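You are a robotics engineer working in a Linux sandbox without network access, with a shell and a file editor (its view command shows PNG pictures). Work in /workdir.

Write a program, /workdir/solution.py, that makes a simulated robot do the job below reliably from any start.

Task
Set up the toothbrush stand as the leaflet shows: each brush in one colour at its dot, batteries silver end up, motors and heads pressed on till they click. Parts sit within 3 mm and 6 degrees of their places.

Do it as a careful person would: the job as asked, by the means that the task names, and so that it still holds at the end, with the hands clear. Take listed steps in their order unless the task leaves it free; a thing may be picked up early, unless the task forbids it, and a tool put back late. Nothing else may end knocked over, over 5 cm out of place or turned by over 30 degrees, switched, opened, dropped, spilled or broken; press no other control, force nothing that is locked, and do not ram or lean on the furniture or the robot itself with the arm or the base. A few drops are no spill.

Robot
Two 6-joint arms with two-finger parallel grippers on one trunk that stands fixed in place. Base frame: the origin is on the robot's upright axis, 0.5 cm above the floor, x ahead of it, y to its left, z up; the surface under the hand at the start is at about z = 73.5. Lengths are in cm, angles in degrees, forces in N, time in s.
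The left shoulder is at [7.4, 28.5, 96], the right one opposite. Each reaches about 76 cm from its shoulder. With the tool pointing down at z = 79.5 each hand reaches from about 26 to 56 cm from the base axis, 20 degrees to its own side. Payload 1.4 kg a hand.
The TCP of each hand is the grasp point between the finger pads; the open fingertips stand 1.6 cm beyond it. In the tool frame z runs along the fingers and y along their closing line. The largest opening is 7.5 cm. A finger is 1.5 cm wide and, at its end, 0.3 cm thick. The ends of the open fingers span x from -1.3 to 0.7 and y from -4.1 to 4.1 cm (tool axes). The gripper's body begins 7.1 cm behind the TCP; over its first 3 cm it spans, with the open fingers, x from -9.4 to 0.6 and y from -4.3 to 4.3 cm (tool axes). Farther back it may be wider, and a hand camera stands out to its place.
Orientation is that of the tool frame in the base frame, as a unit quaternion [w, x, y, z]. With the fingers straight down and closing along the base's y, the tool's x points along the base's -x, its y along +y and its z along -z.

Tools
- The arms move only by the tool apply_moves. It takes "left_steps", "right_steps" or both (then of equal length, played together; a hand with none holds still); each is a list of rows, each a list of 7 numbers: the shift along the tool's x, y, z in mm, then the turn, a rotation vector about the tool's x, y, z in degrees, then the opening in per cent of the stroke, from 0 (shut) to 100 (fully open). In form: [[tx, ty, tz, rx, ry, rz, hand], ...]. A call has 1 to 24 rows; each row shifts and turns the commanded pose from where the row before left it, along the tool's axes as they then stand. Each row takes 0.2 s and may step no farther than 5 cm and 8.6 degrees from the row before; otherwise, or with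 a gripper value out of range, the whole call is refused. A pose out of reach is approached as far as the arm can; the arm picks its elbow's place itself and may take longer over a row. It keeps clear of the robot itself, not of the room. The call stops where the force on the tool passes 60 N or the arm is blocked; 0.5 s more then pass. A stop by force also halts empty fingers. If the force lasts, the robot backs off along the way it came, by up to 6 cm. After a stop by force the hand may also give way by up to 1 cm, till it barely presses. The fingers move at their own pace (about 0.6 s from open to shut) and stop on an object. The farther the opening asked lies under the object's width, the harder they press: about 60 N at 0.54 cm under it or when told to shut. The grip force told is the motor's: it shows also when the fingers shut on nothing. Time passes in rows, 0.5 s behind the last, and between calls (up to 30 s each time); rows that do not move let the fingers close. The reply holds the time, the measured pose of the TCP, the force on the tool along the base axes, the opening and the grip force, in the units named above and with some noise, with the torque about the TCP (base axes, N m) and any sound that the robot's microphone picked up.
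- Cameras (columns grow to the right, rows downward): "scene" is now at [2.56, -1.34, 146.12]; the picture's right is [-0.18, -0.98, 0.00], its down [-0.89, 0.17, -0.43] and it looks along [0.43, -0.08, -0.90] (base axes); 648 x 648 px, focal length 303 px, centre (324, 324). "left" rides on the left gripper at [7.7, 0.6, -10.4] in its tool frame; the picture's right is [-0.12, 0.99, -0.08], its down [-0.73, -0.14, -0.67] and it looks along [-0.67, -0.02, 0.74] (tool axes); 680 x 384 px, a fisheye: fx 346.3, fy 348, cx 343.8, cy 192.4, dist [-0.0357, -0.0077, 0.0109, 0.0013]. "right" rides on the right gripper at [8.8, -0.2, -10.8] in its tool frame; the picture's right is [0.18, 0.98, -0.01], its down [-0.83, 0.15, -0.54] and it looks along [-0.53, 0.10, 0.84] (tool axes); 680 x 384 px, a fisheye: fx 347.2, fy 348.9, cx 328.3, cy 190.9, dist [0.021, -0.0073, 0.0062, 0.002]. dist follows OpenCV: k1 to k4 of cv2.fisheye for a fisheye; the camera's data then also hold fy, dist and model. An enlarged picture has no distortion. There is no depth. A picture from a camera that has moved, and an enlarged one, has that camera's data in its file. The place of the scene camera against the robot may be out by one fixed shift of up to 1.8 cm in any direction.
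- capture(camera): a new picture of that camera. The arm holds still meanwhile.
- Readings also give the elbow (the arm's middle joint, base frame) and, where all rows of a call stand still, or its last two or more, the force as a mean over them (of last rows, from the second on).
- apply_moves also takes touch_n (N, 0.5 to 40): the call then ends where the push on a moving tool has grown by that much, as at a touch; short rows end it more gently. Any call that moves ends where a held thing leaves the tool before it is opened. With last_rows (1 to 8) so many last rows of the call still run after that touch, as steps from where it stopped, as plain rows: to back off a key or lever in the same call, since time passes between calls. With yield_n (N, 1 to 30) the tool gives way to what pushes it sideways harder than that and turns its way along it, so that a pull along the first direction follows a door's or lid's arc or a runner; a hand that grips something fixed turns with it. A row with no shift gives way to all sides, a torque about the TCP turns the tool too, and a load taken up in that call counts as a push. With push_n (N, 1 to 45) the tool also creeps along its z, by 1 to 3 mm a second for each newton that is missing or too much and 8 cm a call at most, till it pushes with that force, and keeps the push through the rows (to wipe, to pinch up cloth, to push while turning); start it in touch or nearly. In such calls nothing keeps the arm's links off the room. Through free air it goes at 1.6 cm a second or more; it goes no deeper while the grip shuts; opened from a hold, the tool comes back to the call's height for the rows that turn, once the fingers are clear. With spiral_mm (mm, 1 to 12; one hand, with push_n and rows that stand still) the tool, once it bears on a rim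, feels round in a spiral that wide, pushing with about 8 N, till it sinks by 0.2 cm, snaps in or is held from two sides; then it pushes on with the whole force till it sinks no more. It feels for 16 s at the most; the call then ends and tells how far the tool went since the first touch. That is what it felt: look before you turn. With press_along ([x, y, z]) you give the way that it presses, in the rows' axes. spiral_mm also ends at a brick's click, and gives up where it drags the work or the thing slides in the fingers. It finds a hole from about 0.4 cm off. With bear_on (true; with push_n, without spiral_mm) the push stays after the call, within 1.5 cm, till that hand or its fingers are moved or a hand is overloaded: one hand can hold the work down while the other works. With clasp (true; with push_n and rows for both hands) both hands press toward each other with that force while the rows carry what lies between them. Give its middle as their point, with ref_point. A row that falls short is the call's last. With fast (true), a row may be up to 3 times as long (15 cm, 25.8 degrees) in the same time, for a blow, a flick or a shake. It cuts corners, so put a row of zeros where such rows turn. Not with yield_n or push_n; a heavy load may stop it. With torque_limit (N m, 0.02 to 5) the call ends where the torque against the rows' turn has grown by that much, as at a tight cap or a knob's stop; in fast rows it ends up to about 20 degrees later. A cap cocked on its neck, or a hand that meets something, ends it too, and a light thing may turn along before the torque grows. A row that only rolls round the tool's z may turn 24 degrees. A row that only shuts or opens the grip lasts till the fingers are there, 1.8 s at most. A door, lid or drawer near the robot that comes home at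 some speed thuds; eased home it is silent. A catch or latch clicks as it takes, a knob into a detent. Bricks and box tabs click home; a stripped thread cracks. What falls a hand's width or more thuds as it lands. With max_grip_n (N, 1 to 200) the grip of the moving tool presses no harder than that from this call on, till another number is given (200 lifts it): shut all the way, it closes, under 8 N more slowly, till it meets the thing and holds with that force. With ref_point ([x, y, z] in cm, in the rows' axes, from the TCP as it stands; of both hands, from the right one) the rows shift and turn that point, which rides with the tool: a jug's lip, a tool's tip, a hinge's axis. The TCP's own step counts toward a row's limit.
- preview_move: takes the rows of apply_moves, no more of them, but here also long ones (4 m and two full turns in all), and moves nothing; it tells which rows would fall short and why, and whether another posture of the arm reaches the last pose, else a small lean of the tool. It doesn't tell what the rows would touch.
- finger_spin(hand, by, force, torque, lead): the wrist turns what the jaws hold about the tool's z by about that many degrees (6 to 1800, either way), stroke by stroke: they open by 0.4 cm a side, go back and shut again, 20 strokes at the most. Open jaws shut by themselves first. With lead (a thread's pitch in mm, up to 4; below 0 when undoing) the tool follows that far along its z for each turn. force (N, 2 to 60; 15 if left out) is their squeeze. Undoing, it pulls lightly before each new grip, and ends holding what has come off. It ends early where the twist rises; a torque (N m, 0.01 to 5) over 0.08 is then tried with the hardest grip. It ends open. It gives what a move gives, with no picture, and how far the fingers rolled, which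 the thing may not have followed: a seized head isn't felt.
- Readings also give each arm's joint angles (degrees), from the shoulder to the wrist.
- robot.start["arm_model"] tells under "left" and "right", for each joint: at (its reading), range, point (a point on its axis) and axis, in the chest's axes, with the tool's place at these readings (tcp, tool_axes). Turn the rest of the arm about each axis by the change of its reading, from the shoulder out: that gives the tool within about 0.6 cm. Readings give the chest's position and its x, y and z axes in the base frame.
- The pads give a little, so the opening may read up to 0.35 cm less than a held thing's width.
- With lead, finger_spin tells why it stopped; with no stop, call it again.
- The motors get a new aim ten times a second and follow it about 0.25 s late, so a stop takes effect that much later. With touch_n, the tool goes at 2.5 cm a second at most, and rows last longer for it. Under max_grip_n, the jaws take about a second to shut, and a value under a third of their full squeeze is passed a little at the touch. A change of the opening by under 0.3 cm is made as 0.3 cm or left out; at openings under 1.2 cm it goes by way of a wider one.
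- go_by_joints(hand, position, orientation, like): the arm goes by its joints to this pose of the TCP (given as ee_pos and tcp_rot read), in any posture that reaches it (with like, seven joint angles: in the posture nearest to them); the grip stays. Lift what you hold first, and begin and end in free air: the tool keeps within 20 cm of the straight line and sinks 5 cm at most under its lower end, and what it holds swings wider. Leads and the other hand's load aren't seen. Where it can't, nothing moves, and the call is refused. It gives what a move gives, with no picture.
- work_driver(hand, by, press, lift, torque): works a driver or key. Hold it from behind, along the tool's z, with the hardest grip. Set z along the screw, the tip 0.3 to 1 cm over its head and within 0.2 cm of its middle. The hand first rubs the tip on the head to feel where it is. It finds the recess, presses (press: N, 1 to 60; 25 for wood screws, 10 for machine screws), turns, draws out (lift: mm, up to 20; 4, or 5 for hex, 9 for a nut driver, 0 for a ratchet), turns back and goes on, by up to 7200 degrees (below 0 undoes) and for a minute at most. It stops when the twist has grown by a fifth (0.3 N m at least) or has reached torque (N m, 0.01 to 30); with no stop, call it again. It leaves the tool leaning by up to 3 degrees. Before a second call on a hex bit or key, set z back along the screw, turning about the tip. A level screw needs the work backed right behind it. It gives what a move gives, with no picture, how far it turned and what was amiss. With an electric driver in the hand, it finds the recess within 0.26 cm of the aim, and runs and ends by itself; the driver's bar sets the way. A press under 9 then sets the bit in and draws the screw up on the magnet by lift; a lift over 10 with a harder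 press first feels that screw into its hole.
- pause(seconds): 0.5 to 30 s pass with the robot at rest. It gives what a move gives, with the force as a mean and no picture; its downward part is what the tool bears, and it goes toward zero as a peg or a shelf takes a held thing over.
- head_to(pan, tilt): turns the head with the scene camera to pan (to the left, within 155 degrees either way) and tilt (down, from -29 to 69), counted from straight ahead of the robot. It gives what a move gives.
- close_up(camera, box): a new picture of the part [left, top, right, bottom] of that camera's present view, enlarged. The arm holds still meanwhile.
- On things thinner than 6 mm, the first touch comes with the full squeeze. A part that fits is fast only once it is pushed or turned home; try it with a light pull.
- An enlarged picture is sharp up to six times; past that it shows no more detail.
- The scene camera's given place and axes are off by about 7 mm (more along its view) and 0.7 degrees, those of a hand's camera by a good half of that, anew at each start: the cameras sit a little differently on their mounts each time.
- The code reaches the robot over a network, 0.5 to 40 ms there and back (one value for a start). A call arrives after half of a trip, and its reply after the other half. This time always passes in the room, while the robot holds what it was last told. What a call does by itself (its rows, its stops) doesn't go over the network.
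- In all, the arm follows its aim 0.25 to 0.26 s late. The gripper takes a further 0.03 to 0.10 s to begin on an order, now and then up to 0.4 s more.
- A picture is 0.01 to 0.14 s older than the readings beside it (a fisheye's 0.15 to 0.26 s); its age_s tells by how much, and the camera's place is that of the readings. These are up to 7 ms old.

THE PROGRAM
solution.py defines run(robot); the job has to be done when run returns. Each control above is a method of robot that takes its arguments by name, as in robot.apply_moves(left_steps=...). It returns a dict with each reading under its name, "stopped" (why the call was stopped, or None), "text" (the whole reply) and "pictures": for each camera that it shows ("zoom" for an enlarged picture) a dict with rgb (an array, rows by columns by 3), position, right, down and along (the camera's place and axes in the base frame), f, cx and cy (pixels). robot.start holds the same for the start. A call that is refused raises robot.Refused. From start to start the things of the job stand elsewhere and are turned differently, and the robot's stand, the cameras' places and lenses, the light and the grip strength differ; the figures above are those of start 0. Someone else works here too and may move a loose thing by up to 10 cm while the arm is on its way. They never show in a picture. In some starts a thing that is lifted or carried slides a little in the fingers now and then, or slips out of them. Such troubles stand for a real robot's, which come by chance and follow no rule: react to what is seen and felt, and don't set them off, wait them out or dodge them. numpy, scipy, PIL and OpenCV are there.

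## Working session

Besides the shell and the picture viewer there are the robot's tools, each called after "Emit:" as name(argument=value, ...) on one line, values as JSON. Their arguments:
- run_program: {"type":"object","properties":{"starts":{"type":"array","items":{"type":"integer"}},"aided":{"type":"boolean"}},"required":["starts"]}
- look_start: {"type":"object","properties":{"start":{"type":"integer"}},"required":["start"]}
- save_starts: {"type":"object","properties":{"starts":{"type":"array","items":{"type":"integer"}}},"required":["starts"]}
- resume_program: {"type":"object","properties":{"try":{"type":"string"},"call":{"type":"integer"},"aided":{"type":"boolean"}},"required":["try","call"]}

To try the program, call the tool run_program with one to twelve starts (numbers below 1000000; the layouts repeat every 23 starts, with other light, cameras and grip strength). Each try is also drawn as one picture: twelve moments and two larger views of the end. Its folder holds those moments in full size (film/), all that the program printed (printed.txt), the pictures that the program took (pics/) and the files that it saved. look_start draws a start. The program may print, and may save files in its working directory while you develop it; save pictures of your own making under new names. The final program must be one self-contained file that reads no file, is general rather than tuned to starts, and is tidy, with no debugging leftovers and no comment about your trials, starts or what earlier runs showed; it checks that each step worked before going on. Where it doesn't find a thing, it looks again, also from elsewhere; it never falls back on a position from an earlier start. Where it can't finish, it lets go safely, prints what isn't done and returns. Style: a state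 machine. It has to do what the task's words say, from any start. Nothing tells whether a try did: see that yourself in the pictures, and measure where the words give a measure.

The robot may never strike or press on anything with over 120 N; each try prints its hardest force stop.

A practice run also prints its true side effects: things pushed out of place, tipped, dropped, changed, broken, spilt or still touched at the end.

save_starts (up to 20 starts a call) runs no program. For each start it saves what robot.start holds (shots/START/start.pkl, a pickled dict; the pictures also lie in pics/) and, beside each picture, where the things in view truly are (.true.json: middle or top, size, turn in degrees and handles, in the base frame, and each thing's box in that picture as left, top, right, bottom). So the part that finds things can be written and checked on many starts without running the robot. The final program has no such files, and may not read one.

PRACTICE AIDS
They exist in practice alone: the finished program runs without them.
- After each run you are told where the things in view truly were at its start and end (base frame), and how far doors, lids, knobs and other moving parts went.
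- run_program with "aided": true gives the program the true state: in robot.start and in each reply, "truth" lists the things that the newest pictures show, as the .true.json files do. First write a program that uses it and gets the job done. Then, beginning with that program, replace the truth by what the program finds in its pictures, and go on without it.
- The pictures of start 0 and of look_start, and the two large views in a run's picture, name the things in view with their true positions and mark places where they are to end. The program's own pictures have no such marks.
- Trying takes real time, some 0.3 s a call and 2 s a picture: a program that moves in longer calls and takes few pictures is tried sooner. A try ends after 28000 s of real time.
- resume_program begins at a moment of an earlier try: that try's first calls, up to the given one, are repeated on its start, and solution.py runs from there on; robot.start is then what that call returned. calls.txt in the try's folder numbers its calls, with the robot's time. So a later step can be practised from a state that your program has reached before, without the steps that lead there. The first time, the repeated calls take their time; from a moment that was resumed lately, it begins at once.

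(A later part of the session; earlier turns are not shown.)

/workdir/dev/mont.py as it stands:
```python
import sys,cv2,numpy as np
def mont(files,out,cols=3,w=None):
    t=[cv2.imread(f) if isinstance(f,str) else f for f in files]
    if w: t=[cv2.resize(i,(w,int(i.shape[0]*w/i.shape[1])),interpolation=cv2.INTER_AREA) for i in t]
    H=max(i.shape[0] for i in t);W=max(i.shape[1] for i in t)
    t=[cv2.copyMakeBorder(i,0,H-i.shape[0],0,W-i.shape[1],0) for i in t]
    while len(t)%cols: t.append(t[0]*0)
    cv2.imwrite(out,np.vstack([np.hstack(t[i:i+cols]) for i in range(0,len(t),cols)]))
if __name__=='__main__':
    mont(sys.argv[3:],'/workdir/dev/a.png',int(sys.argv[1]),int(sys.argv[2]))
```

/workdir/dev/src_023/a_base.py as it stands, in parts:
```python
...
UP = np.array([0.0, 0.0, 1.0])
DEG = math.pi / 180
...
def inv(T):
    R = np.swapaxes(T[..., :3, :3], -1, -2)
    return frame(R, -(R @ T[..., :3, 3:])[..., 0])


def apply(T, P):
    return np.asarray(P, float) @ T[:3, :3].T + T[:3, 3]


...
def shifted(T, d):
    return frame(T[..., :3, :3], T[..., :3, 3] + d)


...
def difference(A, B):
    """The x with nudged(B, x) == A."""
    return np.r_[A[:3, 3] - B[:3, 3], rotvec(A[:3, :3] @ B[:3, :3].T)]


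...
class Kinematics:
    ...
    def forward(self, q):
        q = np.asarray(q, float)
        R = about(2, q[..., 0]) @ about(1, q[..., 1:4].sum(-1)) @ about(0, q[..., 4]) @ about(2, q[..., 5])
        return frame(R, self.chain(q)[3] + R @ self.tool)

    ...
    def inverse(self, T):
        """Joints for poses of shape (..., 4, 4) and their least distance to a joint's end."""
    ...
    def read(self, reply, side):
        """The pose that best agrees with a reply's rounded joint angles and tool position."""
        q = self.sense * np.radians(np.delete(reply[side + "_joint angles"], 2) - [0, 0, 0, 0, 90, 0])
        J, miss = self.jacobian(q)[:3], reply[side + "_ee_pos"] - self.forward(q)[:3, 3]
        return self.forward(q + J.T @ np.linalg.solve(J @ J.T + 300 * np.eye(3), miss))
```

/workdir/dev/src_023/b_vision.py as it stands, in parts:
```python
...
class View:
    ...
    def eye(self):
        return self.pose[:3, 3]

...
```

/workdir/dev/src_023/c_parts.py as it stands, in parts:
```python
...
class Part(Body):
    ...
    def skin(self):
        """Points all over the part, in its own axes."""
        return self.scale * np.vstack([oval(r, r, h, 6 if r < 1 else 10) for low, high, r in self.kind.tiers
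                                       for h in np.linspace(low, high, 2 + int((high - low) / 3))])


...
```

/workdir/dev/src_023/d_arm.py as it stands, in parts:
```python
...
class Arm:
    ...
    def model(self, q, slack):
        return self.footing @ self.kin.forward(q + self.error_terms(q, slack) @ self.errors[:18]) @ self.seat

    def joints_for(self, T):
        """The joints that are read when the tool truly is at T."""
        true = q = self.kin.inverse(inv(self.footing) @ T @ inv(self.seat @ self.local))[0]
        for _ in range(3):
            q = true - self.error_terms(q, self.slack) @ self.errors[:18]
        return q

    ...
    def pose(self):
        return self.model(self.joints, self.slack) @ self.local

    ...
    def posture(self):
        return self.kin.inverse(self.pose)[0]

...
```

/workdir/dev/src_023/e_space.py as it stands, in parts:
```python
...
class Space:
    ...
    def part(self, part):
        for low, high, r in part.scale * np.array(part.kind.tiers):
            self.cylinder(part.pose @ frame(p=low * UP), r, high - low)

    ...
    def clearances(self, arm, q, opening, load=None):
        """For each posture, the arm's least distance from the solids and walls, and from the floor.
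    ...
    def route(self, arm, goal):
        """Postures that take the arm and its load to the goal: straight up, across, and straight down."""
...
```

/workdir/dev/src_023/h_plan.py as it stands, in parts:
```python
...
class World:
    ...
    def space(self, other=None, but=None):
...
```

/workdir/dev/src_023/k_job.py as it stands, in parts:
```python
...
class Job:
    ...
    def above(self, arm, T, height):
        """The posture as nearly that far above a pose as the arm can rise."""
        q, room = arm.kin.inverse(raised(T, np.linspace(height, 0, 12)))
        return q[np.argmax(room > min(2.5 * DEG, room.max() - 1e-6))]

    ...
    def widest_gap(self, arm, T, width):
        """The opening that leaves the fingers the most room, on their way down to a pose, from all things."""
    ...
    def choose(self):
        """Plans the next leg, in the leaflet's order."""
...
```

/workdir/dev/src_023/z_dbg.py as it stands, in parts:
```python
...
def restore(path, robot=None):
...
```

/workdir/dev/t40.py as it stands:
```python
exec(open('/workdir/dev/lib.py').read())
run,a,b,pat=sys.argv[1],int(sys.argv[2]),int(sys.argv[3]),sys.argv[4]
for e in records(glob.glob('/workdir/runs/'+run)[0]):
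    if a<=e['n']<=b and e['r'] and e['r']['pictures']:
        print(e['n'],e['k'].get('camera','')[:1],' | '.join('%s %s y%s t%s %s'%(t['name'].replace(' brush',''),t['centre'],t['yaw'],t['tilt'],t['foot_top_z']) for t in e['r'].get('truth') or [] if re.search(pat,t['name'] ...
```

```bash
cd /workdir && sed -n '/^class Kinematics/,$p' src/a_base.py; cat > dev/t60.py <<'E'
exec(open('/workdir/dev/lib.py').read())
for n in (745,752,760,817,850,855):
    job=restore('/workdir/runs/023_start2/ck/ck_%d.pkl'%n); leg=job.leg; a=leg.arm
    f=lambda q:(q[2]-a.kin.bend)/DEG
    T=leg.goal@(inv(a.hold) if a.held else leg.grasp)
    print(n,job.state.name,'local',difference(a.model(a.joints,a.slack)@a.local,a.model(a.joints,a.slack))/U)
    for h in (0,1.5,3): print('  h',h,'true fold %.0f read fold %.0f'%(f(a.kin.inverse(shifted(T,h*UP))[0]),f(a.joints_for(shifted(T,h*UP)))),a.kin.inverse(shifted(T,h*UP))[0]/DEG)
print(a.errors[18:]); print(a.posture/DEG,a.joints/DEG)
sp=job.world.space(a.other); load=apply(a.hold,a.held.skin())
print(sp.clearances(a,a.posture[None],a.opening,load),sp.clearances(a,a.posture[None],a.opening),job.world.space().clearances(a,a.posture[None],a.opening,load),a.held.pose[:3,3],leg.goal[:3,3])
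E
python3 dev/t60.py
```

```text
class Kinematics:
    """Closed-form model of one arm: yaw, three pitches, wrist yaw and roll."""

    def __init__(self, model, chest):
        pts = np.array(model["point"]) + chest
        at = np.radians(model["at"])
        axes = np.array(model["tool_axes"])
        tcp = np.array(model["tcp"]) + chest
        self.base = np.array([pts[0, 0], pts[0, 1], pts[1, 2]])
        self.offset = norm(pts[1] - self.base)
        self.upper = norm(pts[3] - pts[1])
        self.fore = norm(pts[4] - pts[3])
        self.bend = at[3] - angle_between(pts[3] - pts[1], pts[4] - pts[3])
        yaw_axis = unit(model["axis"][5])
        wrist = pts[5] + yaw_axis * ((pts[6] - pts[5]) @ yaw_axis)
        self.link = norm(wrist - pts[4])
        self.tool = axes @ (tcp - wrist)
        span = np.radians(np.array(model["range"])[[0, 1, 3, 4, 5, 6]])
        self.sense = np.ones(6)
        if model["axis"][0][2] < 0:
            span[0], self.sense[[0, 4, 5]] = -span[0, ::-1], -1
        span[2, 0] = self.bend
        span[4] -= math.pi / 2
        self.low, self.high = span.T

    def chain(self, q):
        """Shoulder, elbow, wrist pitch and wrist centre, for joints of shape (..., 6)."""
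        q = np.asarray(q, float)
        out = np.stack([np.cos(q[..., 0]), np.sin(q[..., 0]), 0 * q[..., 0]], -1)

        def way(a):
            return np.sin(a)[..., None] * out + np.cos(a)[..., None] * UP

        shoulder = self.base + self.offset * out
        elbow = shoulder + self.upper * way(q[..., 1])
        pitch = elbow + self.fore * way(q[..., 1] + q[..., 2] - self.bend)
        wrist = pitch + self.link * way(q[..., 1] + q[..., 2] + q[..., 3])
        return shoulder, elbow, pitch, wrist

    def forward(self, q):
        q = np.asarray(q, float)
        R = about(2, q[..., 0]) @ about(1, q[..., 1:4].sum(-1)) @ about(0, q[..., 4]) @ about(2, q[..., 5])
        return frame(R, self.chain(q)[3] + R @ self.tool)

    def axes(self, q):
        """A point on each joint's axis and its direction."""
        shoulder, elbow, pitch, wrist = self.chain(q)
        R = about(2, q[0]) @ about(1, q[1:4].sum())
        side = R[:, 1]
        roll = (R @ about(0, q[4]))[:, 2]
        return (np.array([self.base, shoulder, elbow, pitch, wrist, wrist]),
                np.array([UP, side, side, side, R[:, 0], roll]))

    def jacobian(self, q, point=None):
        at, way = self.axes(q)
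        point = self.forward(q)[:3, 3] if point is None else point
        return np.vstack([np.cross(way, point - at).T, way.T])

    def inverse(self, T):
        """Joints for poses of shape (..., 4, 4) and their least distance to a joint's end."""
        R = T[..., :3, :3]
        w = T[..., :3, 3] - R @ self.tool - self.base
        q0 = np.arctan2(w[..., 1], w[..., 0])
        c, s = np.cos(q0)[..., None], np.sin(q0)[..., None]
        radial = c * R[..., 0, :] + s * R[..., 1, :]
        side = c * R[..., 1, :] - s * R[..., 0, :]
        q4 = -np.arcsin(np.clip(side[..., 2], -1, 1))
        q5 = np.arctan2(side[..., 0], side[..., 1])
        total = np.arctan2(radial[..., 2], R[..., 2, 2]) % (2 * math.pi)
        r = np.hypot(w[..., 0], w[..., 1]) - self.offset - self.link * np.sin(total)
        z = w[..., 2] - self.link * np.cos(total)
        cosine = (r * r + z * z - self.upper ** 2 - self.fore ** 2) / (2 * self.upper * self.fore)
        fold = np.arccos(np.clip(cosine, -1, 1))
        q1 = np.arctan2(r, z) - np.arctan2(self.fore * np.sin(fold), self.upper + self.fore * np.cos(fold))
        q2 = fold + self.bend
        q = np.stack([q0, q1, q2, total - q1 - q2, q4, q5], -1)
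        room = np.minimum(q - self.low, self.high - q)
        room[..., 2] = np.where(cosine > 1, 1 - cosine, np.minimum(0.4 * fold, room[..., 2]))
        return q, room.min(-1)

    def read(self, reply, side):
        """The pose that best agrees with a reply's rounded joint angles and tool position."""
        q = self.sense * np.radians(np.delete(reply[side + "_joint angles"], 2) - [0, 0, 0, 0, 90, 0])
        J, miss = self.jacobian(q)[:3], reply[side + "_ee_pos"] - self.forward(q)[:3, 3]
        return self.forward(q + J.T @ np.linalg.solve(J @ J.T + 300 * np.eye(3), miss))
745 GRASP local [0. 0. 0. 0. 0. 0.]
  h 0 true fold 33 read fold 30 [ 50.62  51.14  46.4   68.68 -21.07 -55.71]
  h 1.5 true fold 27 read fold 24 [ 50.62  52.08  41.23  72.91 -21.07 -55.71]
  h 3 true fold 21 read fold 16 [ 50.62  53.87  34.41  77.94 -21.07 -55.71]
752 CARRY local [0. 0. 0. 0. 0. 0.]
  h 0 true fold 32 read fold 30 [ 50.56  51.06  46.25  68.89 -21.15 -55.75]
  h 1.5 true fold 27 read fold 24 [ 50.56  52.03  41.02  73.15 -21.15 -55.75]
  h 3 true fold 20 read fold 16 [ 50.56  53.89  34.07  78.24 -21.15 -55.75]
760 ALIGN local [ 0.2  -0.13 -0.1   0.5   0.1  -0.04]
  h 0 true fold 22 read fold 16 [ 49.83  56.35  36.15  76.6  -22.98 -56.49]
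  h 1.5 true fold 14 read fold 0 [ 49.83  58.91  27.75  82.45 -22.98 -56.49]
  h 3 true fold 0 read fold 0 [ 49.83  64.23  13.76  91.11 -22.98 -56.49]
817 ALIGN local [ 0.23  0.1   0.03  0.7  -0.17  0.1 ]
  h 0 true fold 23 read fold 19 [ 49.68  55.96  36.98  75.96 -23.45 -56.27]
  h 1.5 true fold 15 read fold 7 [ 49.68  58.28  29.04  81.57 -23.45 -56.27]
  h 3 true fold 0 read fold 0 [ 49.68  64.23  13.76  90.9  -23.45 -56.27]
850 CHOOSE local [ 0.43  0.04 -0.07  0.5  -0.02 -0.5 ]
  h 0 true fold 22 read fold 19 [ 49.82  56.66  35.92  76.79 -23.26 -56.83]
  h 1.5 true fold 14 read fold 7 [ 49.82  59.24  27.46  82.66 -23.26 -56.83]
  h 3 true fold 0 read fold 0 [ 49.82  64.42  13.76  91.18 -23.26 -56.83]
855 CHOOSE local [ 0.43  0.04 -0.07  0.5  -0.01 -0.49]
  h 0 true fold 113 read fold 111 [ 42.61  23.29 126.52   5.08  -4.31  -1.38]
  h 1.5 true fold 112 read fold 110 [ 42.61  20.83 125.57   8.49  -4.31  -1.38]
  h 3 true fold 111 read fold 109 [ 42.61  18.54 124.42  11.93  -4.31  -1.38]
[ 0.08 -0.03  0.    0.22 -0.2   0.02 -0.3  -0.03  0.02 -0.24 -0.76  0.  ]
[ 49.72  61.01  27.34  79.89 -23.36 -56.88] [ 49.53  63.93  20.41  84.68 -22.38 -56.01]
(array([-0.05]), array([12.88])) (array([2.56]), array([16.81])) (array([-0.05]), array([12.88])) [36.67 12.3  85.79] [32.  -4.  72.9]
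```

```bash
cd /workdir && sed -n '/^class Kind/,/^class Part/p' src/c_parts.py; for f in runs/02[23]_*/log.txt; do awk -v f=$f '/\] leg /{leg=$0} /closed/{c=$3" "$4; first=1} /held .* head/{if(first) print substr(f,6,11), substr(leg,index(leg,"leg")+4,48), c, substr($0,index($0,"] [")+2); first=0}' $f; done | cut -c1-150 | head -60
```

```text
class Kind:
    """One sort of part, at the size that goes with a 30 cm stand; heights count from its foot."""
    name: str
    shapes: object
    tiers: tuple        # (from, to, radius) of the cylinders that enclose it
    patch: float        # the height of the middle of its own colour
    grips: tuple        # where it may be held: (height, width, cost, bearings of the hand or None for any)
    squeeze: float
    seat: float         # the height of its foot over the stand's underside, once it is home
    entry: float        # how far it travels from the mouth of its place until it is home
    period: int = 0     # the turn after which it looks the same again, or 0 if it is round
    drop: float = 0.0   # how far short of home the fingers have to let it go
    tight: float = 0.0  # how far short of home it stays until it is pressed and clicks
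    pressing: tuple = ()    # where it is better held for that, if it has to be taken anew

    @property
    def length(self):
        return self.tiers[-1][1]

    @property
    def radius(self):
        return self.tiers[0][2]


HANDLE = Kind("handle", handle_shapes, ((0, 6.2, 1.35), (6.2, 7.2, 1.07)), 3.5,
              ((5.0, 2.7, 0, None),), 30, 1.6, 2.6)
BATTERY = Kind("battery", battery_shapes, ((0, 5.05, 0.71),), 1.8,
               ((4.2, 1.44, 0, None),), 25, 4.95, 3.85, drop=1.35)
MOTOR = Kind("motor", motor_shapes, ((0, 4.6, 1.35), (4.6, 5.6, 1.15), (5.6, 7.2, 0.3)), 2.7,
             ((2.6, 2.7, 0, None),), 60, 7.79, 1.01, tight=0.2, pressing=((6.35, 0.48, 0, None),))
HEAD = Kind("head", head_shapes, ((0, 2.6, 0.72), (2.6, 5.0, 0.5), (5.0, 6.36, 0.85)), 2.0,
            ((5.7, 1.31, 0, (0, 180)), (5.7, 1.31, 0.5, (90, 270)), (1.4, 1.43, 4, None)), 60, 13.4, 1.6,
            period=360, tight=1.2)
TUBE = Kind("tube", tube_shapes, ((0, 2.1, 1.5), (2.1, 7.0, 1.95), (7.0, 11.6, 2.3)), 6.8,
            ((9.2, 1.6, 0, (0, 180)), (7.5, 4.2, 2.5, (90, 270))), 12, 1.6, 1.4, period=180)
BEAKER = Kind("beaker", beaker_shapes, ((0, 4.3, 2.55), (4.3, 8.6, 2.85)), 4.5,
              ((7.6, 5.69, 0, None),), 25, 1.6, 1.2)
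STEPS = ((HANDLE,), (BATTERY,), (MOTOR,), (HEAD,), (TUBE, BEAKER))
KINDS_OF = {**{c: (HANDLE, MOTOR, HEAD) for c in COLOURS}, "black": (BATTERY,), "teal": (TUBE,), "yellow": (BEAKER,)}


class Part(Body):
022_start13 blue head right cost 5.51 g 30.00 0.70 skew 0.00 1.20 1.28 [-0.03 -0.36  0.08  3.38  0.24 -1.58]
022_start13 red head right cost 2.34 g 25.00 0.30 skew 0.00  1.18 1.28 [-0.19 -0.19  0.15  2.09 -0.38 -0.29]
022_start13 green head right cost 1.77 g 25.00 0.30 skew 0.0 1.18 1.28 [-0.17 -0.2   0.15  2.03 -0.27 -0.86]
022_start13 green head right cost 1.77 g 20.00 0.30 skew 0.0 1.20 1.28 [ 0.01  0.06 -0.02  0.27  0.27  2.17]
022_start14 blue head right cost 9.11 g 40.00 0.30 skew 0.00 1.15 1.26 [ 0.02  0.01  0.01 -0.6   0.21 -0.25]
022_start14 blue head left cost 1.52 g 10.00 0.30 skew 0.00  1.15 1.26 [-0.07 -0.13 -0.01  1.45  0.2   0.47]
022_start14 red head right cost 8.57 g 30.00 0.30 skew 0.00  1.15 1.26 [-0.03 -0.02  0.02  0.27  0.45  0.22]
022_start14 red head left cost 1.57 g 10.00 0.30 skew 0.00 1 1.15 1.26 [-0.1  -0.15  0.1   1.45  0.01  0.17]
022_start14 green head right cost 4.59 g 35.00 0.30 skew 0.0 1.15 1.26 [ 0.14  0.14  0.05 -1.06 -0.25  0.69]
022_start15 blue head right cost 3.58 g 30.00 0.30 skew 0.00 1.10 1.21 [-0.08 -0.02  0.14  0.11  0.6   0.1 ]
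022_start15 red head right cost 3.63 g 25.00 0.30 skew 0.00  1.10 1.21 [-0.02 -0.06  0.07  0.82  0.62  0.09]
022_start15 green head right cost 1.88 g 20.00 0.30 skew 0.0 1.10 1.21 [-0.08  0.28  0.11 -3.2   0.34  0.27]
022_start16 blue head right cost 4.46 g 35.00 0.30 skew 0.00 1.16 1.26 [-0.13 -0.19  0.12  2.16  0.54 -1.08]
022_start16 red head right cost 1.84 g 10.00 0.30 skew 0.00  1.20 1.26 [ 0.03  0.38 -0.2  -3.52 -0.32  0.93]
022_start16 green head right cost 1.13 g 5.00 0.30 skew 0.00 1.20 1.26 [ 0.    0.2   0.09 -1.65  0.18 -0.05]
022_start17 blue head right cost 2.04 g 15.00 0.30 skew 0.00 1.10 1.24 [-0.08 -0.01  0.17 -0.27  0.43 -0.18]
022_start17 red head right cost 0.91 g 10.00 0.30 skew 0.00  1.10 1.24 [-0.11  0.14  0.09 -1.38  0.19  0.46]
022_start17 green head right cost 1.63 g 20.00 0.30 skew 0.0 1.10 1.24 [ 0.01  0.07 -0.03 -0.75  0.32  0.07]
022_start18 blue head right cost 3.25 g 25.00 0.30 skew 0.00 1.16 1.27 [-0.07 -0.08  0.1   0.88  0.49 -0.09]
022_start18 red head right cost 0.38 g 10.00 0.30 skew 0.00  1.24 1.27 [-0.11  0.34  0.08 -3.41  0.2   0.26]
022_start18 green head right cost 0.91 g 5.00 0.30 skew 0.00 1.24 1.27 [-0.    0.24 -0.01 -2.1  -0.49  0.15]
022_start20 blue head right cost 1.32 g 10.00 0.30 skew 0.00 1.18 1.21 [-0.23 -0.35  0.07  3.77 -0.21 -0.22]
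022_start20 red head right cost 1.44 g 10.00 0.30 skew 0.00  1.15 1.21 [-0.16 -0.4   0.01  4.31 -0.25 -0.67]
022_start20 green head right cost 1.91 g 15.00 0.30 skew 0.0 1.15 1.21 [-0.12 -0.41  0.02  4.53  0.23 -0.57]
022_start22 blue head left cost 4.62 g 30.00 0.70 skew 0.00  1.17 1.25 [-0.06 -0.22  0.06  2.42  1.03 -0.53]
022_start22 red head left cost 2.23 g 30.00 0.30 skew 0.00 1 1.15 1.25 [-0.11 -0.17  0.09  1.76 -0.41 -0.74]
022_start22 green head right cost 7.88 g 40.00 0.30 skew 0.0 1.15 1.25 [-0.1   0.14  0.04 -0.98 -0.24  0.48]
022_start22 green head left cost 0.73 g 10.00 0.30 skew 0.00 1.22 1.25 [-0.28 -0.22  0.05  2.51  0.04 -0.04]
023_start10 blue head right cost 6.85 g 10.00 0.30 skew 0.00 1.19 1.24 [-0.15  0.37 -0.04 -4.15  0.38  0.51]
023_start10 blue head left cost 0.72 g 5.00 0.30 skew 0.00 0 1.17 1.24 [-0.09 -0.49  0.02  5.26 -0.02 -0.28]
023_start10 red head right cost 2.58 g 25.00 0.30 skew 0.00  1.21 1.24 [-0.11  0.42  0.06 -4.31  1.05  0.77]
023_start10 green head right cost 1.85 g 20.00 0.30 skew 0.0 1.21 1.24 [-0.22  0.36  0.17 -3.62 -0.05  0.55]
023_start11 blue head right cost 1.19 g 10.00 0.30 skew 0.00 1.17 1.22 [-0.03 -0.36  0.06  4.16  0.36 -0.44]
023_start11 red head right cost 1.44 g 15.00 0.30 skew 0.00  1.19 1.22 [ 0.02 -0.3   0.06  3.73  0.91 -0.73]
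023_start11 green head right cost 1.92 g 20.00 0.30 skew 0.0 1.11 1.22 [-0.09  0.15  0.14 -1.12  0.11  0.16]
023_start12 blue head left cost 3.50 g 35.00 0.30 skew 0.00  1.22 1.28 [-0.43 -0.27 -0.26  2.89  0.57 -1.45]
023_start12 red head right cost 7.55 g 30.00 0.30 skew 0.00  1.10 1.28 [-0.26 -0.16  0.09  1.7  -1.58 -0.15]
023_start12 red head right cost 21.31 g -90.00 1.10 skew 0.0 1.14 1.28 [-0.    0.14 -0.09 -0.58 -0.62 -1.47]
023_start12 red head left cost 9.14 g -35.00 1.10 skew 0.00  1.14 1.28 [ 0.34 -0.09  0.37  1.25  4.33  0.83]
023_start12 red head left cost 0.69 g 10.00 0.30 skew 0.00 1 1.22 1.28 [-0.14 -0.35  0.11  4.16  0.74 -0.14]
023_start12 green head right cost 6.15 g 35.00 0.30 skew 0.0 1.18 1.28 [-0.08  0.13  0.14 -1.27 -0.5   0.35]
023_start2/ blue head right cost 3.78 g 25.00 1.10 skew 0.00 1.18 1.25 [ 0.03 -0.    0.19  0.21  0.78 -0.16]
023_start2/ red head right cost 2.33 g 25.00 0.30 skew 0.00  1.22 1.25 [-0.12 -0.39  0.09  4.21  0.13 -1.2 ]
023_start2/ green head right cost 5.15 g 25.00 0.30 skew 0.0 1.22 1.25 [-0.09 -0.28  0.13  2.95  0.04 -1.02]
023_start3/ blue head right cost 10.27 g 45.00 0.30 skew 0.0 1.16 1.28 [-0.19 -0.18 -0.11  1.28  0.93 -1.21]
023_start3/ blue head right cost 2.71 g 30.00 0.30 skew 0.00 1.25 1.28 [-0.18 -0.37  0.15  3.86  0.25 -1.05]
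023_start3/ red head left cost 11.09 g 60.00 0.70 skew 0.00  1.19 1.28 [-0.   -0.08 -0.13  1.23  0.58 -0.57]
023_start3/ red head left cost 1.34 g 20.00 0.30 skew 0.00 1 1.25 1.28 [-0.08  0.27  0.23 -2.71  1.44  0.41]
023_start3/ green head right cost 13.42 g 40.00 0.30 skew 0. 1.19 1.28 [ 0.02 -0.01 -0.05  0.    0.24  0.13]
023_start3/ green head left cost 4.42 g 30.00 0.30 skew 0.00 1.16 1.28 [-0.13  0.23 -0.05 -1.77 -0.6   0.52]
023_start4/ blue head left cost 1.98 g 30.00 0.30 skew 0.00  1.20 1.23 [-0.16 -0.41 -0.15  4.49  0.18 -1.41]
023_start4/ red head right cost 2.75 g 15.00 0.30 skew 0.00  1.22 1.23 [-0.1   0.43  0.07 -4.05  0.31  1.08]
023_start4/ green head right cost 2.16 g 20.00 0.30 skew 0.0 1.10 1.23 [-0.11  0.04  0.02 -0.13  0.14 -0.13]
023_start7/ blue head right cost 2.44 g 20.00 0.70 skew 0.00 1.21 1.24 [-0.1   0.3  -0.01 -2.83  1.02  1.09]
023_start7/ red head right cost 0.87 g 10.00 0.30 skew 0.00  1.21 1.24 [-0.04  0.4   0.08 -3.57  1.21  0.39]
023_start7/ green head right cost 1.11 g 10.00 0.30 skew 0.0 1.21 1.24 [-0.15  0.47 -0.14 -4.59  0.43  1.46]
```

```bash
cd /workdir && grep -A60 "^\[643\] leg" runs/023_start12/log.txt | grep -v "stand \|moved bef" | head -34 | cut -c1-170; python3 dev/t40.py 023_start12 650 675 "red.*head"; grep -h -B1 -A4 "set down" runs/02[23]*/log.txt | grep -A3 "SET_DOWN.*head" | grep "set down\|creep" | cut -c1-150
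```

```text
[643] leg red head right cost 7.33 g 30.00 0.30 skew 0.00 None [40.    0.   73.17]
[643] == APPROACH red head t=928 real=1193 MB=201/267
[647] loose red head 0.92 0.98 [  0.13  -0.09   0.07   0.27  -0.07 -38.38]
[647] == CHOOSE red head t=957 real=1208 MB=201/267
[647] leg red head right cost 7.55 g 30.00 0.30 skew 0.00 None [32.   -4.   73.17]
[647] == APPROACH red head t=957 real=1227 MB=201/267
[649] loose red head 0.84 0.93 [-0.29  0.27  0.11 -0.09 -0.02  0.45]
[649] == GRASP red head t=978 real=1239 MB=201/267
[651] poise 1 [3, 4] [0.03 0.07] 1.36 fold 48.12
[652] dipped [0.12 0.12 0.47] 1.84
[653] dipped [-0.03  0.1  -0.08] 1.72
[654] loose red head 0.87 0.90 [-0.16  0.05 -0.1   0.04  0.21 -0.72]
[654] grasp miss [ 0.11  0.04 -0.04] gap 4.48
[655] creep 1.88 [-0.07  0.4   0.01  0.01 -0.01  0.  ] [ 0.01  1.33  0.14 -0.26 -0.12 -0.06]
[656] closed 1.10 1.28 52.60
[657] == CARRY red head t=990 real=1248 MB=201/267
[660] watch 2 0.88 0.64 54.00
[662] held red head [0.75 0.74] [-0.26 -0.16  0.09  1.7  -1.58 -0.15]
[662] == SET_DOWN red head t=997 real=1261 MB=201/267
[664] set down [ 0.03  0.24 -0.1   0.59 -0.13  0.26]
[664] == RELEASE red head t=1001 real=1265 MB=201/267
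[667] == CHECK red head t=1006 real=1270 MB=201/267
[668] loose red head 0.75 0.25 [-1.94 -2.2  -0.08 -0.03  0.04  1.72]
[668] TROUBLE the red head isn't where it was
[668] == RECOVER red head t=1006 real=1272 MB=201/267
[671] == CHOOSE red head t=1011 real=1275 MB=201/267
[671] == SEARCH red head t=1011 real=1275 MB=201/267
[680] census red head 0.26 [29.3  -6.96 73.91] False True
[680] == CHOOSE red head t=1030 real=1289 MB=201/267
[680] leg red head right cost 21.64 g -90.00 1.10 skew 0.00 None [ 42.98 -19.69  73.87]
[680] == APPROACH red head t=1030 real=1353 MB=201/267
[682] loose red head 0.87 0.97 [ -0.13   0.12   0.03 -64.24 -63.14   5.15]
[682] == CHOOSE red head t=1064 real=1370 MB=201/267
[682] leg red head right cost 21.31 g -90.00 1.10 skew 0.00 None [ 42.98 -19.69  73.87]
654 r red head [58.1, -11.1, 77.0] y-49.0 t0 [73.8, 80.1]
660 l red head [31.7, -4.7, 78.7] y-45.0 t2 [75.5, 81.8]
661 r red head [31.7, -4.7, 78.7] y-45.0 t2 [75.5, 81.8]
662 l red head [31.7, -4.7, 78.7] y-45.0 t2 [75.5, 81.8]
668 r red head [28.9, -7.1, 73.8] y-43.0 t87 [72.8, 74.8]
[531] set down [ 0.34  0.08  0.06 -0.07 -0.85 -0.04]
[614] set down [ 0.21 -0.07 -0.   -0.1  -0.19 -0.02]
[779] set down [ 0.45  0.54  0.12  1.14 -1.1   0.22]
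[513] set down [ 0.05 -0.14  0.08 -0.56 -0.2  -0.04]
[664] set down [ 0.03  0.24 -0.1   0.59 -0.13  0.26]
[699] set down [-0.17 -0.07  0.37 -0.05  0.21  0.03]
[701] creep 4.48 [-0.21 -0.05  0.01 -0.07 -0.1  -0.01] [-0.    0.08  0.04 -0.11  0.31  0.1 ]
[723] set down [-0.05  0.03  0.21 -0.27  0.01  0.56]
[627] set down [ 0.82  0.53  0.07  1.3  -1.67  0.28]
[725] set down [ 0.51  0.02 -0.08  0.09 -1.38  0.  ]
[819] set down [ 0.28  0.35  0.04  1.02 -0.47  0.01]
```

```bash
cd /workdir && grep -E "^\[(39[7-9]|4[0-2][0-9])\]" runs/023_start4/log.txt | grep -v "stand \|moved bef\|==" | cut -c1-130 | head -24; grep -E "^\[(82[6-9]|8[34][0-9])\]" runs/023_start7/log.txt | grep -v "stand \|moved bef\|==" | cut -c1-130| head -24; cat > dev/t61.py <<'E'
exec(open('/workdir/dev/lib.py').read())
for spec in sys.argv[1:]:
  run,ns=spec.split(':')
  for n in ns.split(','):
    job=restore('/workdir/runs/%s/ck/ck_%s.pkl'%(run,n)); 
    if job.state.name=='CHOOSE': job.choose()
    leg=job.leg; a=leg.arm; part=leg.part
    if not a.held: a.gap=job.widest_gap(a,leg.start,leg.span); a.local=np.eye(4)
    a.other.reading=a.other.aim=a.other.kin.forward(a.other.rest)
    T=leg.goal@inv(a.hold) if a.held else leg.start
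    h=(3.0 if leg.socket is None else part.kind.entry - part.kind.drop + 3.0) if a.held else 7
    sp=job.world.space(a.other); load=apply(a.hold,a.held.skin()) if a.held else None
    print(run,n,job.state.name,'start',a.posture/DEG,a.pose[:3,3],sp.clearances(a,a.posture[None],a.opening,load))
    for hh in (h,h+3):
        g=job.above(a,T,hh); t=time.time(); r=sp.route(a,g)
        print('  goal',g/DEG,a.kin.forward(g)[:3,3],sp.clearances(a,g[None],max(a.gap,a.opening),load),None if r is None else len(r),'%.1fs'%(time.time()-t))
E
python3 dev/t61.py 023_start4:411,414,417,420,423 023_start7:826,843,846,849
```

```text
[397] base [-0.05 -0.01 -0.06] 45 83
[397] check blue motor [0.96] [0.01 0.01 0.03 0.08 0.12 0.02] True
[397] leg red motor left cost 9.72 g -40.00 1.10 skew 0.00 None [26.  38.  73.2]
[402] loose red motor 0.89 0.92 [-0.11 -0.65  0.25 -0.27 -0.74 -9.35]
[405] poise 2 [3, 4] [-0.02 -0.09] 0.62 fold 115.24
[406] dipped [ 0.1  -0.02  0.25] 1.28
[407] dipped [ 0.09 -0.03  0.24] 1.65
[408] loose red motor 0.70 0.92 [-0.15 -0.02  0.13 -0.02 -0.05 -0.13]
[408] grasp miss [ 0.22 -0.1  -0.12] gap 5.73
[409] creep 3.13 [ 0.01  0.3  -0.04  1.18  0.69 -0.3 ] [-0.08  1.35 -0.11 -1.24 -0.57  0.2 ]
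[410] creep 0 [ 0.01  0.09  0.02 -0.09  0.1  -0.  ] [-0.09  1.27 -0.13 -1.15 -0.68  0.2 ]
[410] closed 2.45 2.53 55.90
[411] TROUBLE there is no free way for the arm
[414] leg red motor left cost 6.07 g -40.39 1.10 skew 0.00 None [48.  26.  73.2]
[414] TROUBLE there is no free way for the arm
[417] leg red motor left cost 6.14 g -40.39 1.10 skew 0.00 None [48.  18.  73.2]
[417] TROUBLE there is no free way for the arm
[420] leg red motor left cost 6.15 g -40.39 1.10 skew 0.00 None [26.  38.  73.2]
[420] TROUBLE there is no free way for the arm
[423] leg red motor left cost 6.19 g -40.39 1.10 skew 0.00 None [40.  42.  73.2]
[428] watch 2 1.00 0.93 32.00
[826] check tube [0.87 0.83] [ 0.    0.07 -0.04  0.11  0.37  0.31] False
[826] leg beaker left cost 3.40 g 60.00 0.30 skew 0.00 3 [29.93 16.17 76.01]
[828] TROUBLE there is no free way for the arm
[831] leg beaker left cost 4.81 g 55.00 0.30 skew 0.00 3 [29.93 16.17 76.01]
[833] loose beaker 0.81 0.69 [ 0.16  0.25  0.13 -0.33 -0.32  1.24]
[837] poise 3 [3, 4] [-0.02 -0.01] 1.23 fold 42.05
[838] dipped [ 0.04 -0.05  0.4 ] 1.88
[839] dipped [ 0.    0.07 -0.14] 1.76
[840] loose beaker 0.95 0.78 [ 0.21  0.24 -0.08 -0.07  0.02 -1.15]
[840] grasp miss [ 0.09  0.15 -0.22] gap 7.50
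[842] closed 5.32 5.40 25.30
[843] TROUBLE there is no free way for the arm
[846] leg beaker left cost 1.96 g 54.60 0.30 skew 0.00 3 [29.93 16.17 76.01]
[846] TROUBLE there is no free way for the arm
[849] leg beaker left cost 2.62 g 54.60 0.30 skew 0.00 3 [29.93 16.17 76.01]
023_start4 411 CARRY start [ 46.98  30.28 127.97  -6.42  44.24  62.91] [38.76 52.21 77.88] (array([-0.14]), array([2.87]))
  goal [ 41.05  46.53 106.56  63.58  18.28 -22.84] [26.18 38.5  79.29] (array([3.5]), array([3.])) None 0.0s
  goal [ 41.05  41.77 106.42  68.47  18.28 -22.84] [26.18 38.5  82.29] (array([3.5]), array([6.])) None 0.0s
[0] leg red motor left cost 6.07 g -40.39 1.10 skew 0.00 None [48.  26.  73.2]
023_start4 414 CHOOSE start [ 46.94  21.88 125.54   5.02  44.24  63.  ] [38.72 52.13 82.61] (array([-0.1]), array([7.6]))
  goal [-25.04  57.11  80.4   54.94 -38.74  70.57] [47.91 25.47 79.29] (array([3.5]), array([3.])) None 0.0s
  goal [-25.04  53.38  79.89  59.18 -38.74  70.57] [47.91 25.47 82.29] (array([3.5]), array([6.])) None 0.0s
[0] leg red motor left cost 6.14 g -40.39 1.10 skew 0.00 None [48.  18.  73.2]
023_start4 417 CHOOSE start [ 46.97  15.03 121.53  16.09  44.31  62.49] [38.62 52.02 87.33] (array([0.01]), array([12.33]))
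  goal [  3.15  58.84  76.74  55.37  39.12 -72.95] [48.09 18.53 79.29] (array([3.5]), array([3.])) None 0.0s
  goal [  3.15  55.21  76.2   59.55  39.12 -72.95] [48.09 18.53 82.29] (array([3.5]), array([6.])) None 0.0s
[0] leg red motor left cost 6.15 g -40.39 1.10 skew 0.00 None [26.  38.  73.2]
023_start4 420 CHOOSE start [ 46.92  10.3  115.25  27.72  44.28  62.19] [38.54 51.88 92.01] (array([0.13]), array([17.01]))
  goal [21.08 52.08 95.58 72.72 -0.7   0.82] [26.5  38.18 79.29] (array([3.5]), array([3.])) None 0.0s
  goal [21.08 47.71 95.52 77.16 -0.7   0.82] [26.5  38.18 82.29] (array([3.5]), array([6.])) None 0.0s
[0] leg red motor left cost 6.19 g -40.39 1.10 skew 0.00 None [40.  42.  73.2]
023_start4 423 CHOOSE start [ 46.96   7.6  107.09  39.22  44.34  62.3 ] [38.46 51.81 96.7 ] (array([0.14]), array([21.71]))
  goal [ 42.82  44.56 106.18  39.94  39.19 -73.37] [39.73 42.46 79.29] (array([1.84]), array([3.])) 14 0.0s
  goal [ 42.82  40.   105.7   44.99  39.19 -73.37] [39.73 42.46 82.29] (array([1.84]), array([6.])) 14 0.0s
[0] leg beaker left cost 3.40 g 60.00 0.30 skew 0.00 3 [29.93 16.17 76.01]
023_start7 826 CHOOSE start [-56.3   46.58  53.77  76.46   0.97  28.55] [31.83 -5.47 91.39] (array([2.66]), array([15.25]))
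  goal [-58.04  48.19  76.02   0.04  27.27  17.35] [ 33.23 -25.84  88.48] (array([-4.29]), array([10.12])) None 0.0s
  goal [-58.04  45.91  72.98   5.37  27.27  17.35] [ 33.23 -25.84  91.48] (array([-3.75]), array([13.12])) None 0.0s
023_start7 843 CARRY start [-55.41  61.95  55.66  23.01  40.68  37.68] [ 33.34 -25.14  83.33] (array([-0.7]), array([1.8]))
  goal [ -7.98  -9.94 150.37  10.86  48.66  53.89] [29.86 16.41 87.22] (array([2.36]), array([5.72])) None 0.0s
  goal [ -7.98 -14.77 145.87  20.18  48.66  53.89] [29.86 16.41 90.22] (array([2.51]), array([8.72])) None 0.0s
[0] leg beaker left cost 1.96 g 54.60 0.30 skew 0.00 3 [29.93 16.17 76.01]
023_start7 846 CHOOSE start [-55.33  59.9   50.08  32.41  40.72  37.65] [ 33.14 -24.72  87.13] (array([-2.81]), array([5.53]))
  goal [ -6.28  12.37 125.38  54.38  53.66 104.94] [29.99 16.41 87.22] (array([2.48]), array([5.72])) None 0.0s
  goal [ -6.28   8.87 121.76  61.5   53.66 104.94] [29.99 16.41 90.22] (array([2.61]), array([8.72])) None 0.0s
[0] leg beaker left cost 2.62 g 54.60 0.30 skew 0.00 3 [29.93 16.17 76.01]
023_start7 849 CHOOSE start [-55.34  59.68  39.86  43.64  40.65  37.63] [ 33.   -24.53  91.65] (array([-2.32]), array([10.02]))
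  goal [-14.73 -21.15 161.75  -7.61  31.85  26.2 ] [29.78 16.37 87.22] (array([2.07]), array([5.72])) 17 0.0s
  goal [-14.73 -27.13 156.74   3.39  31.85  26.2 ] [29.78 16.37 90.22] (array([2.07]), array([8.72])) 32 0.0s
```

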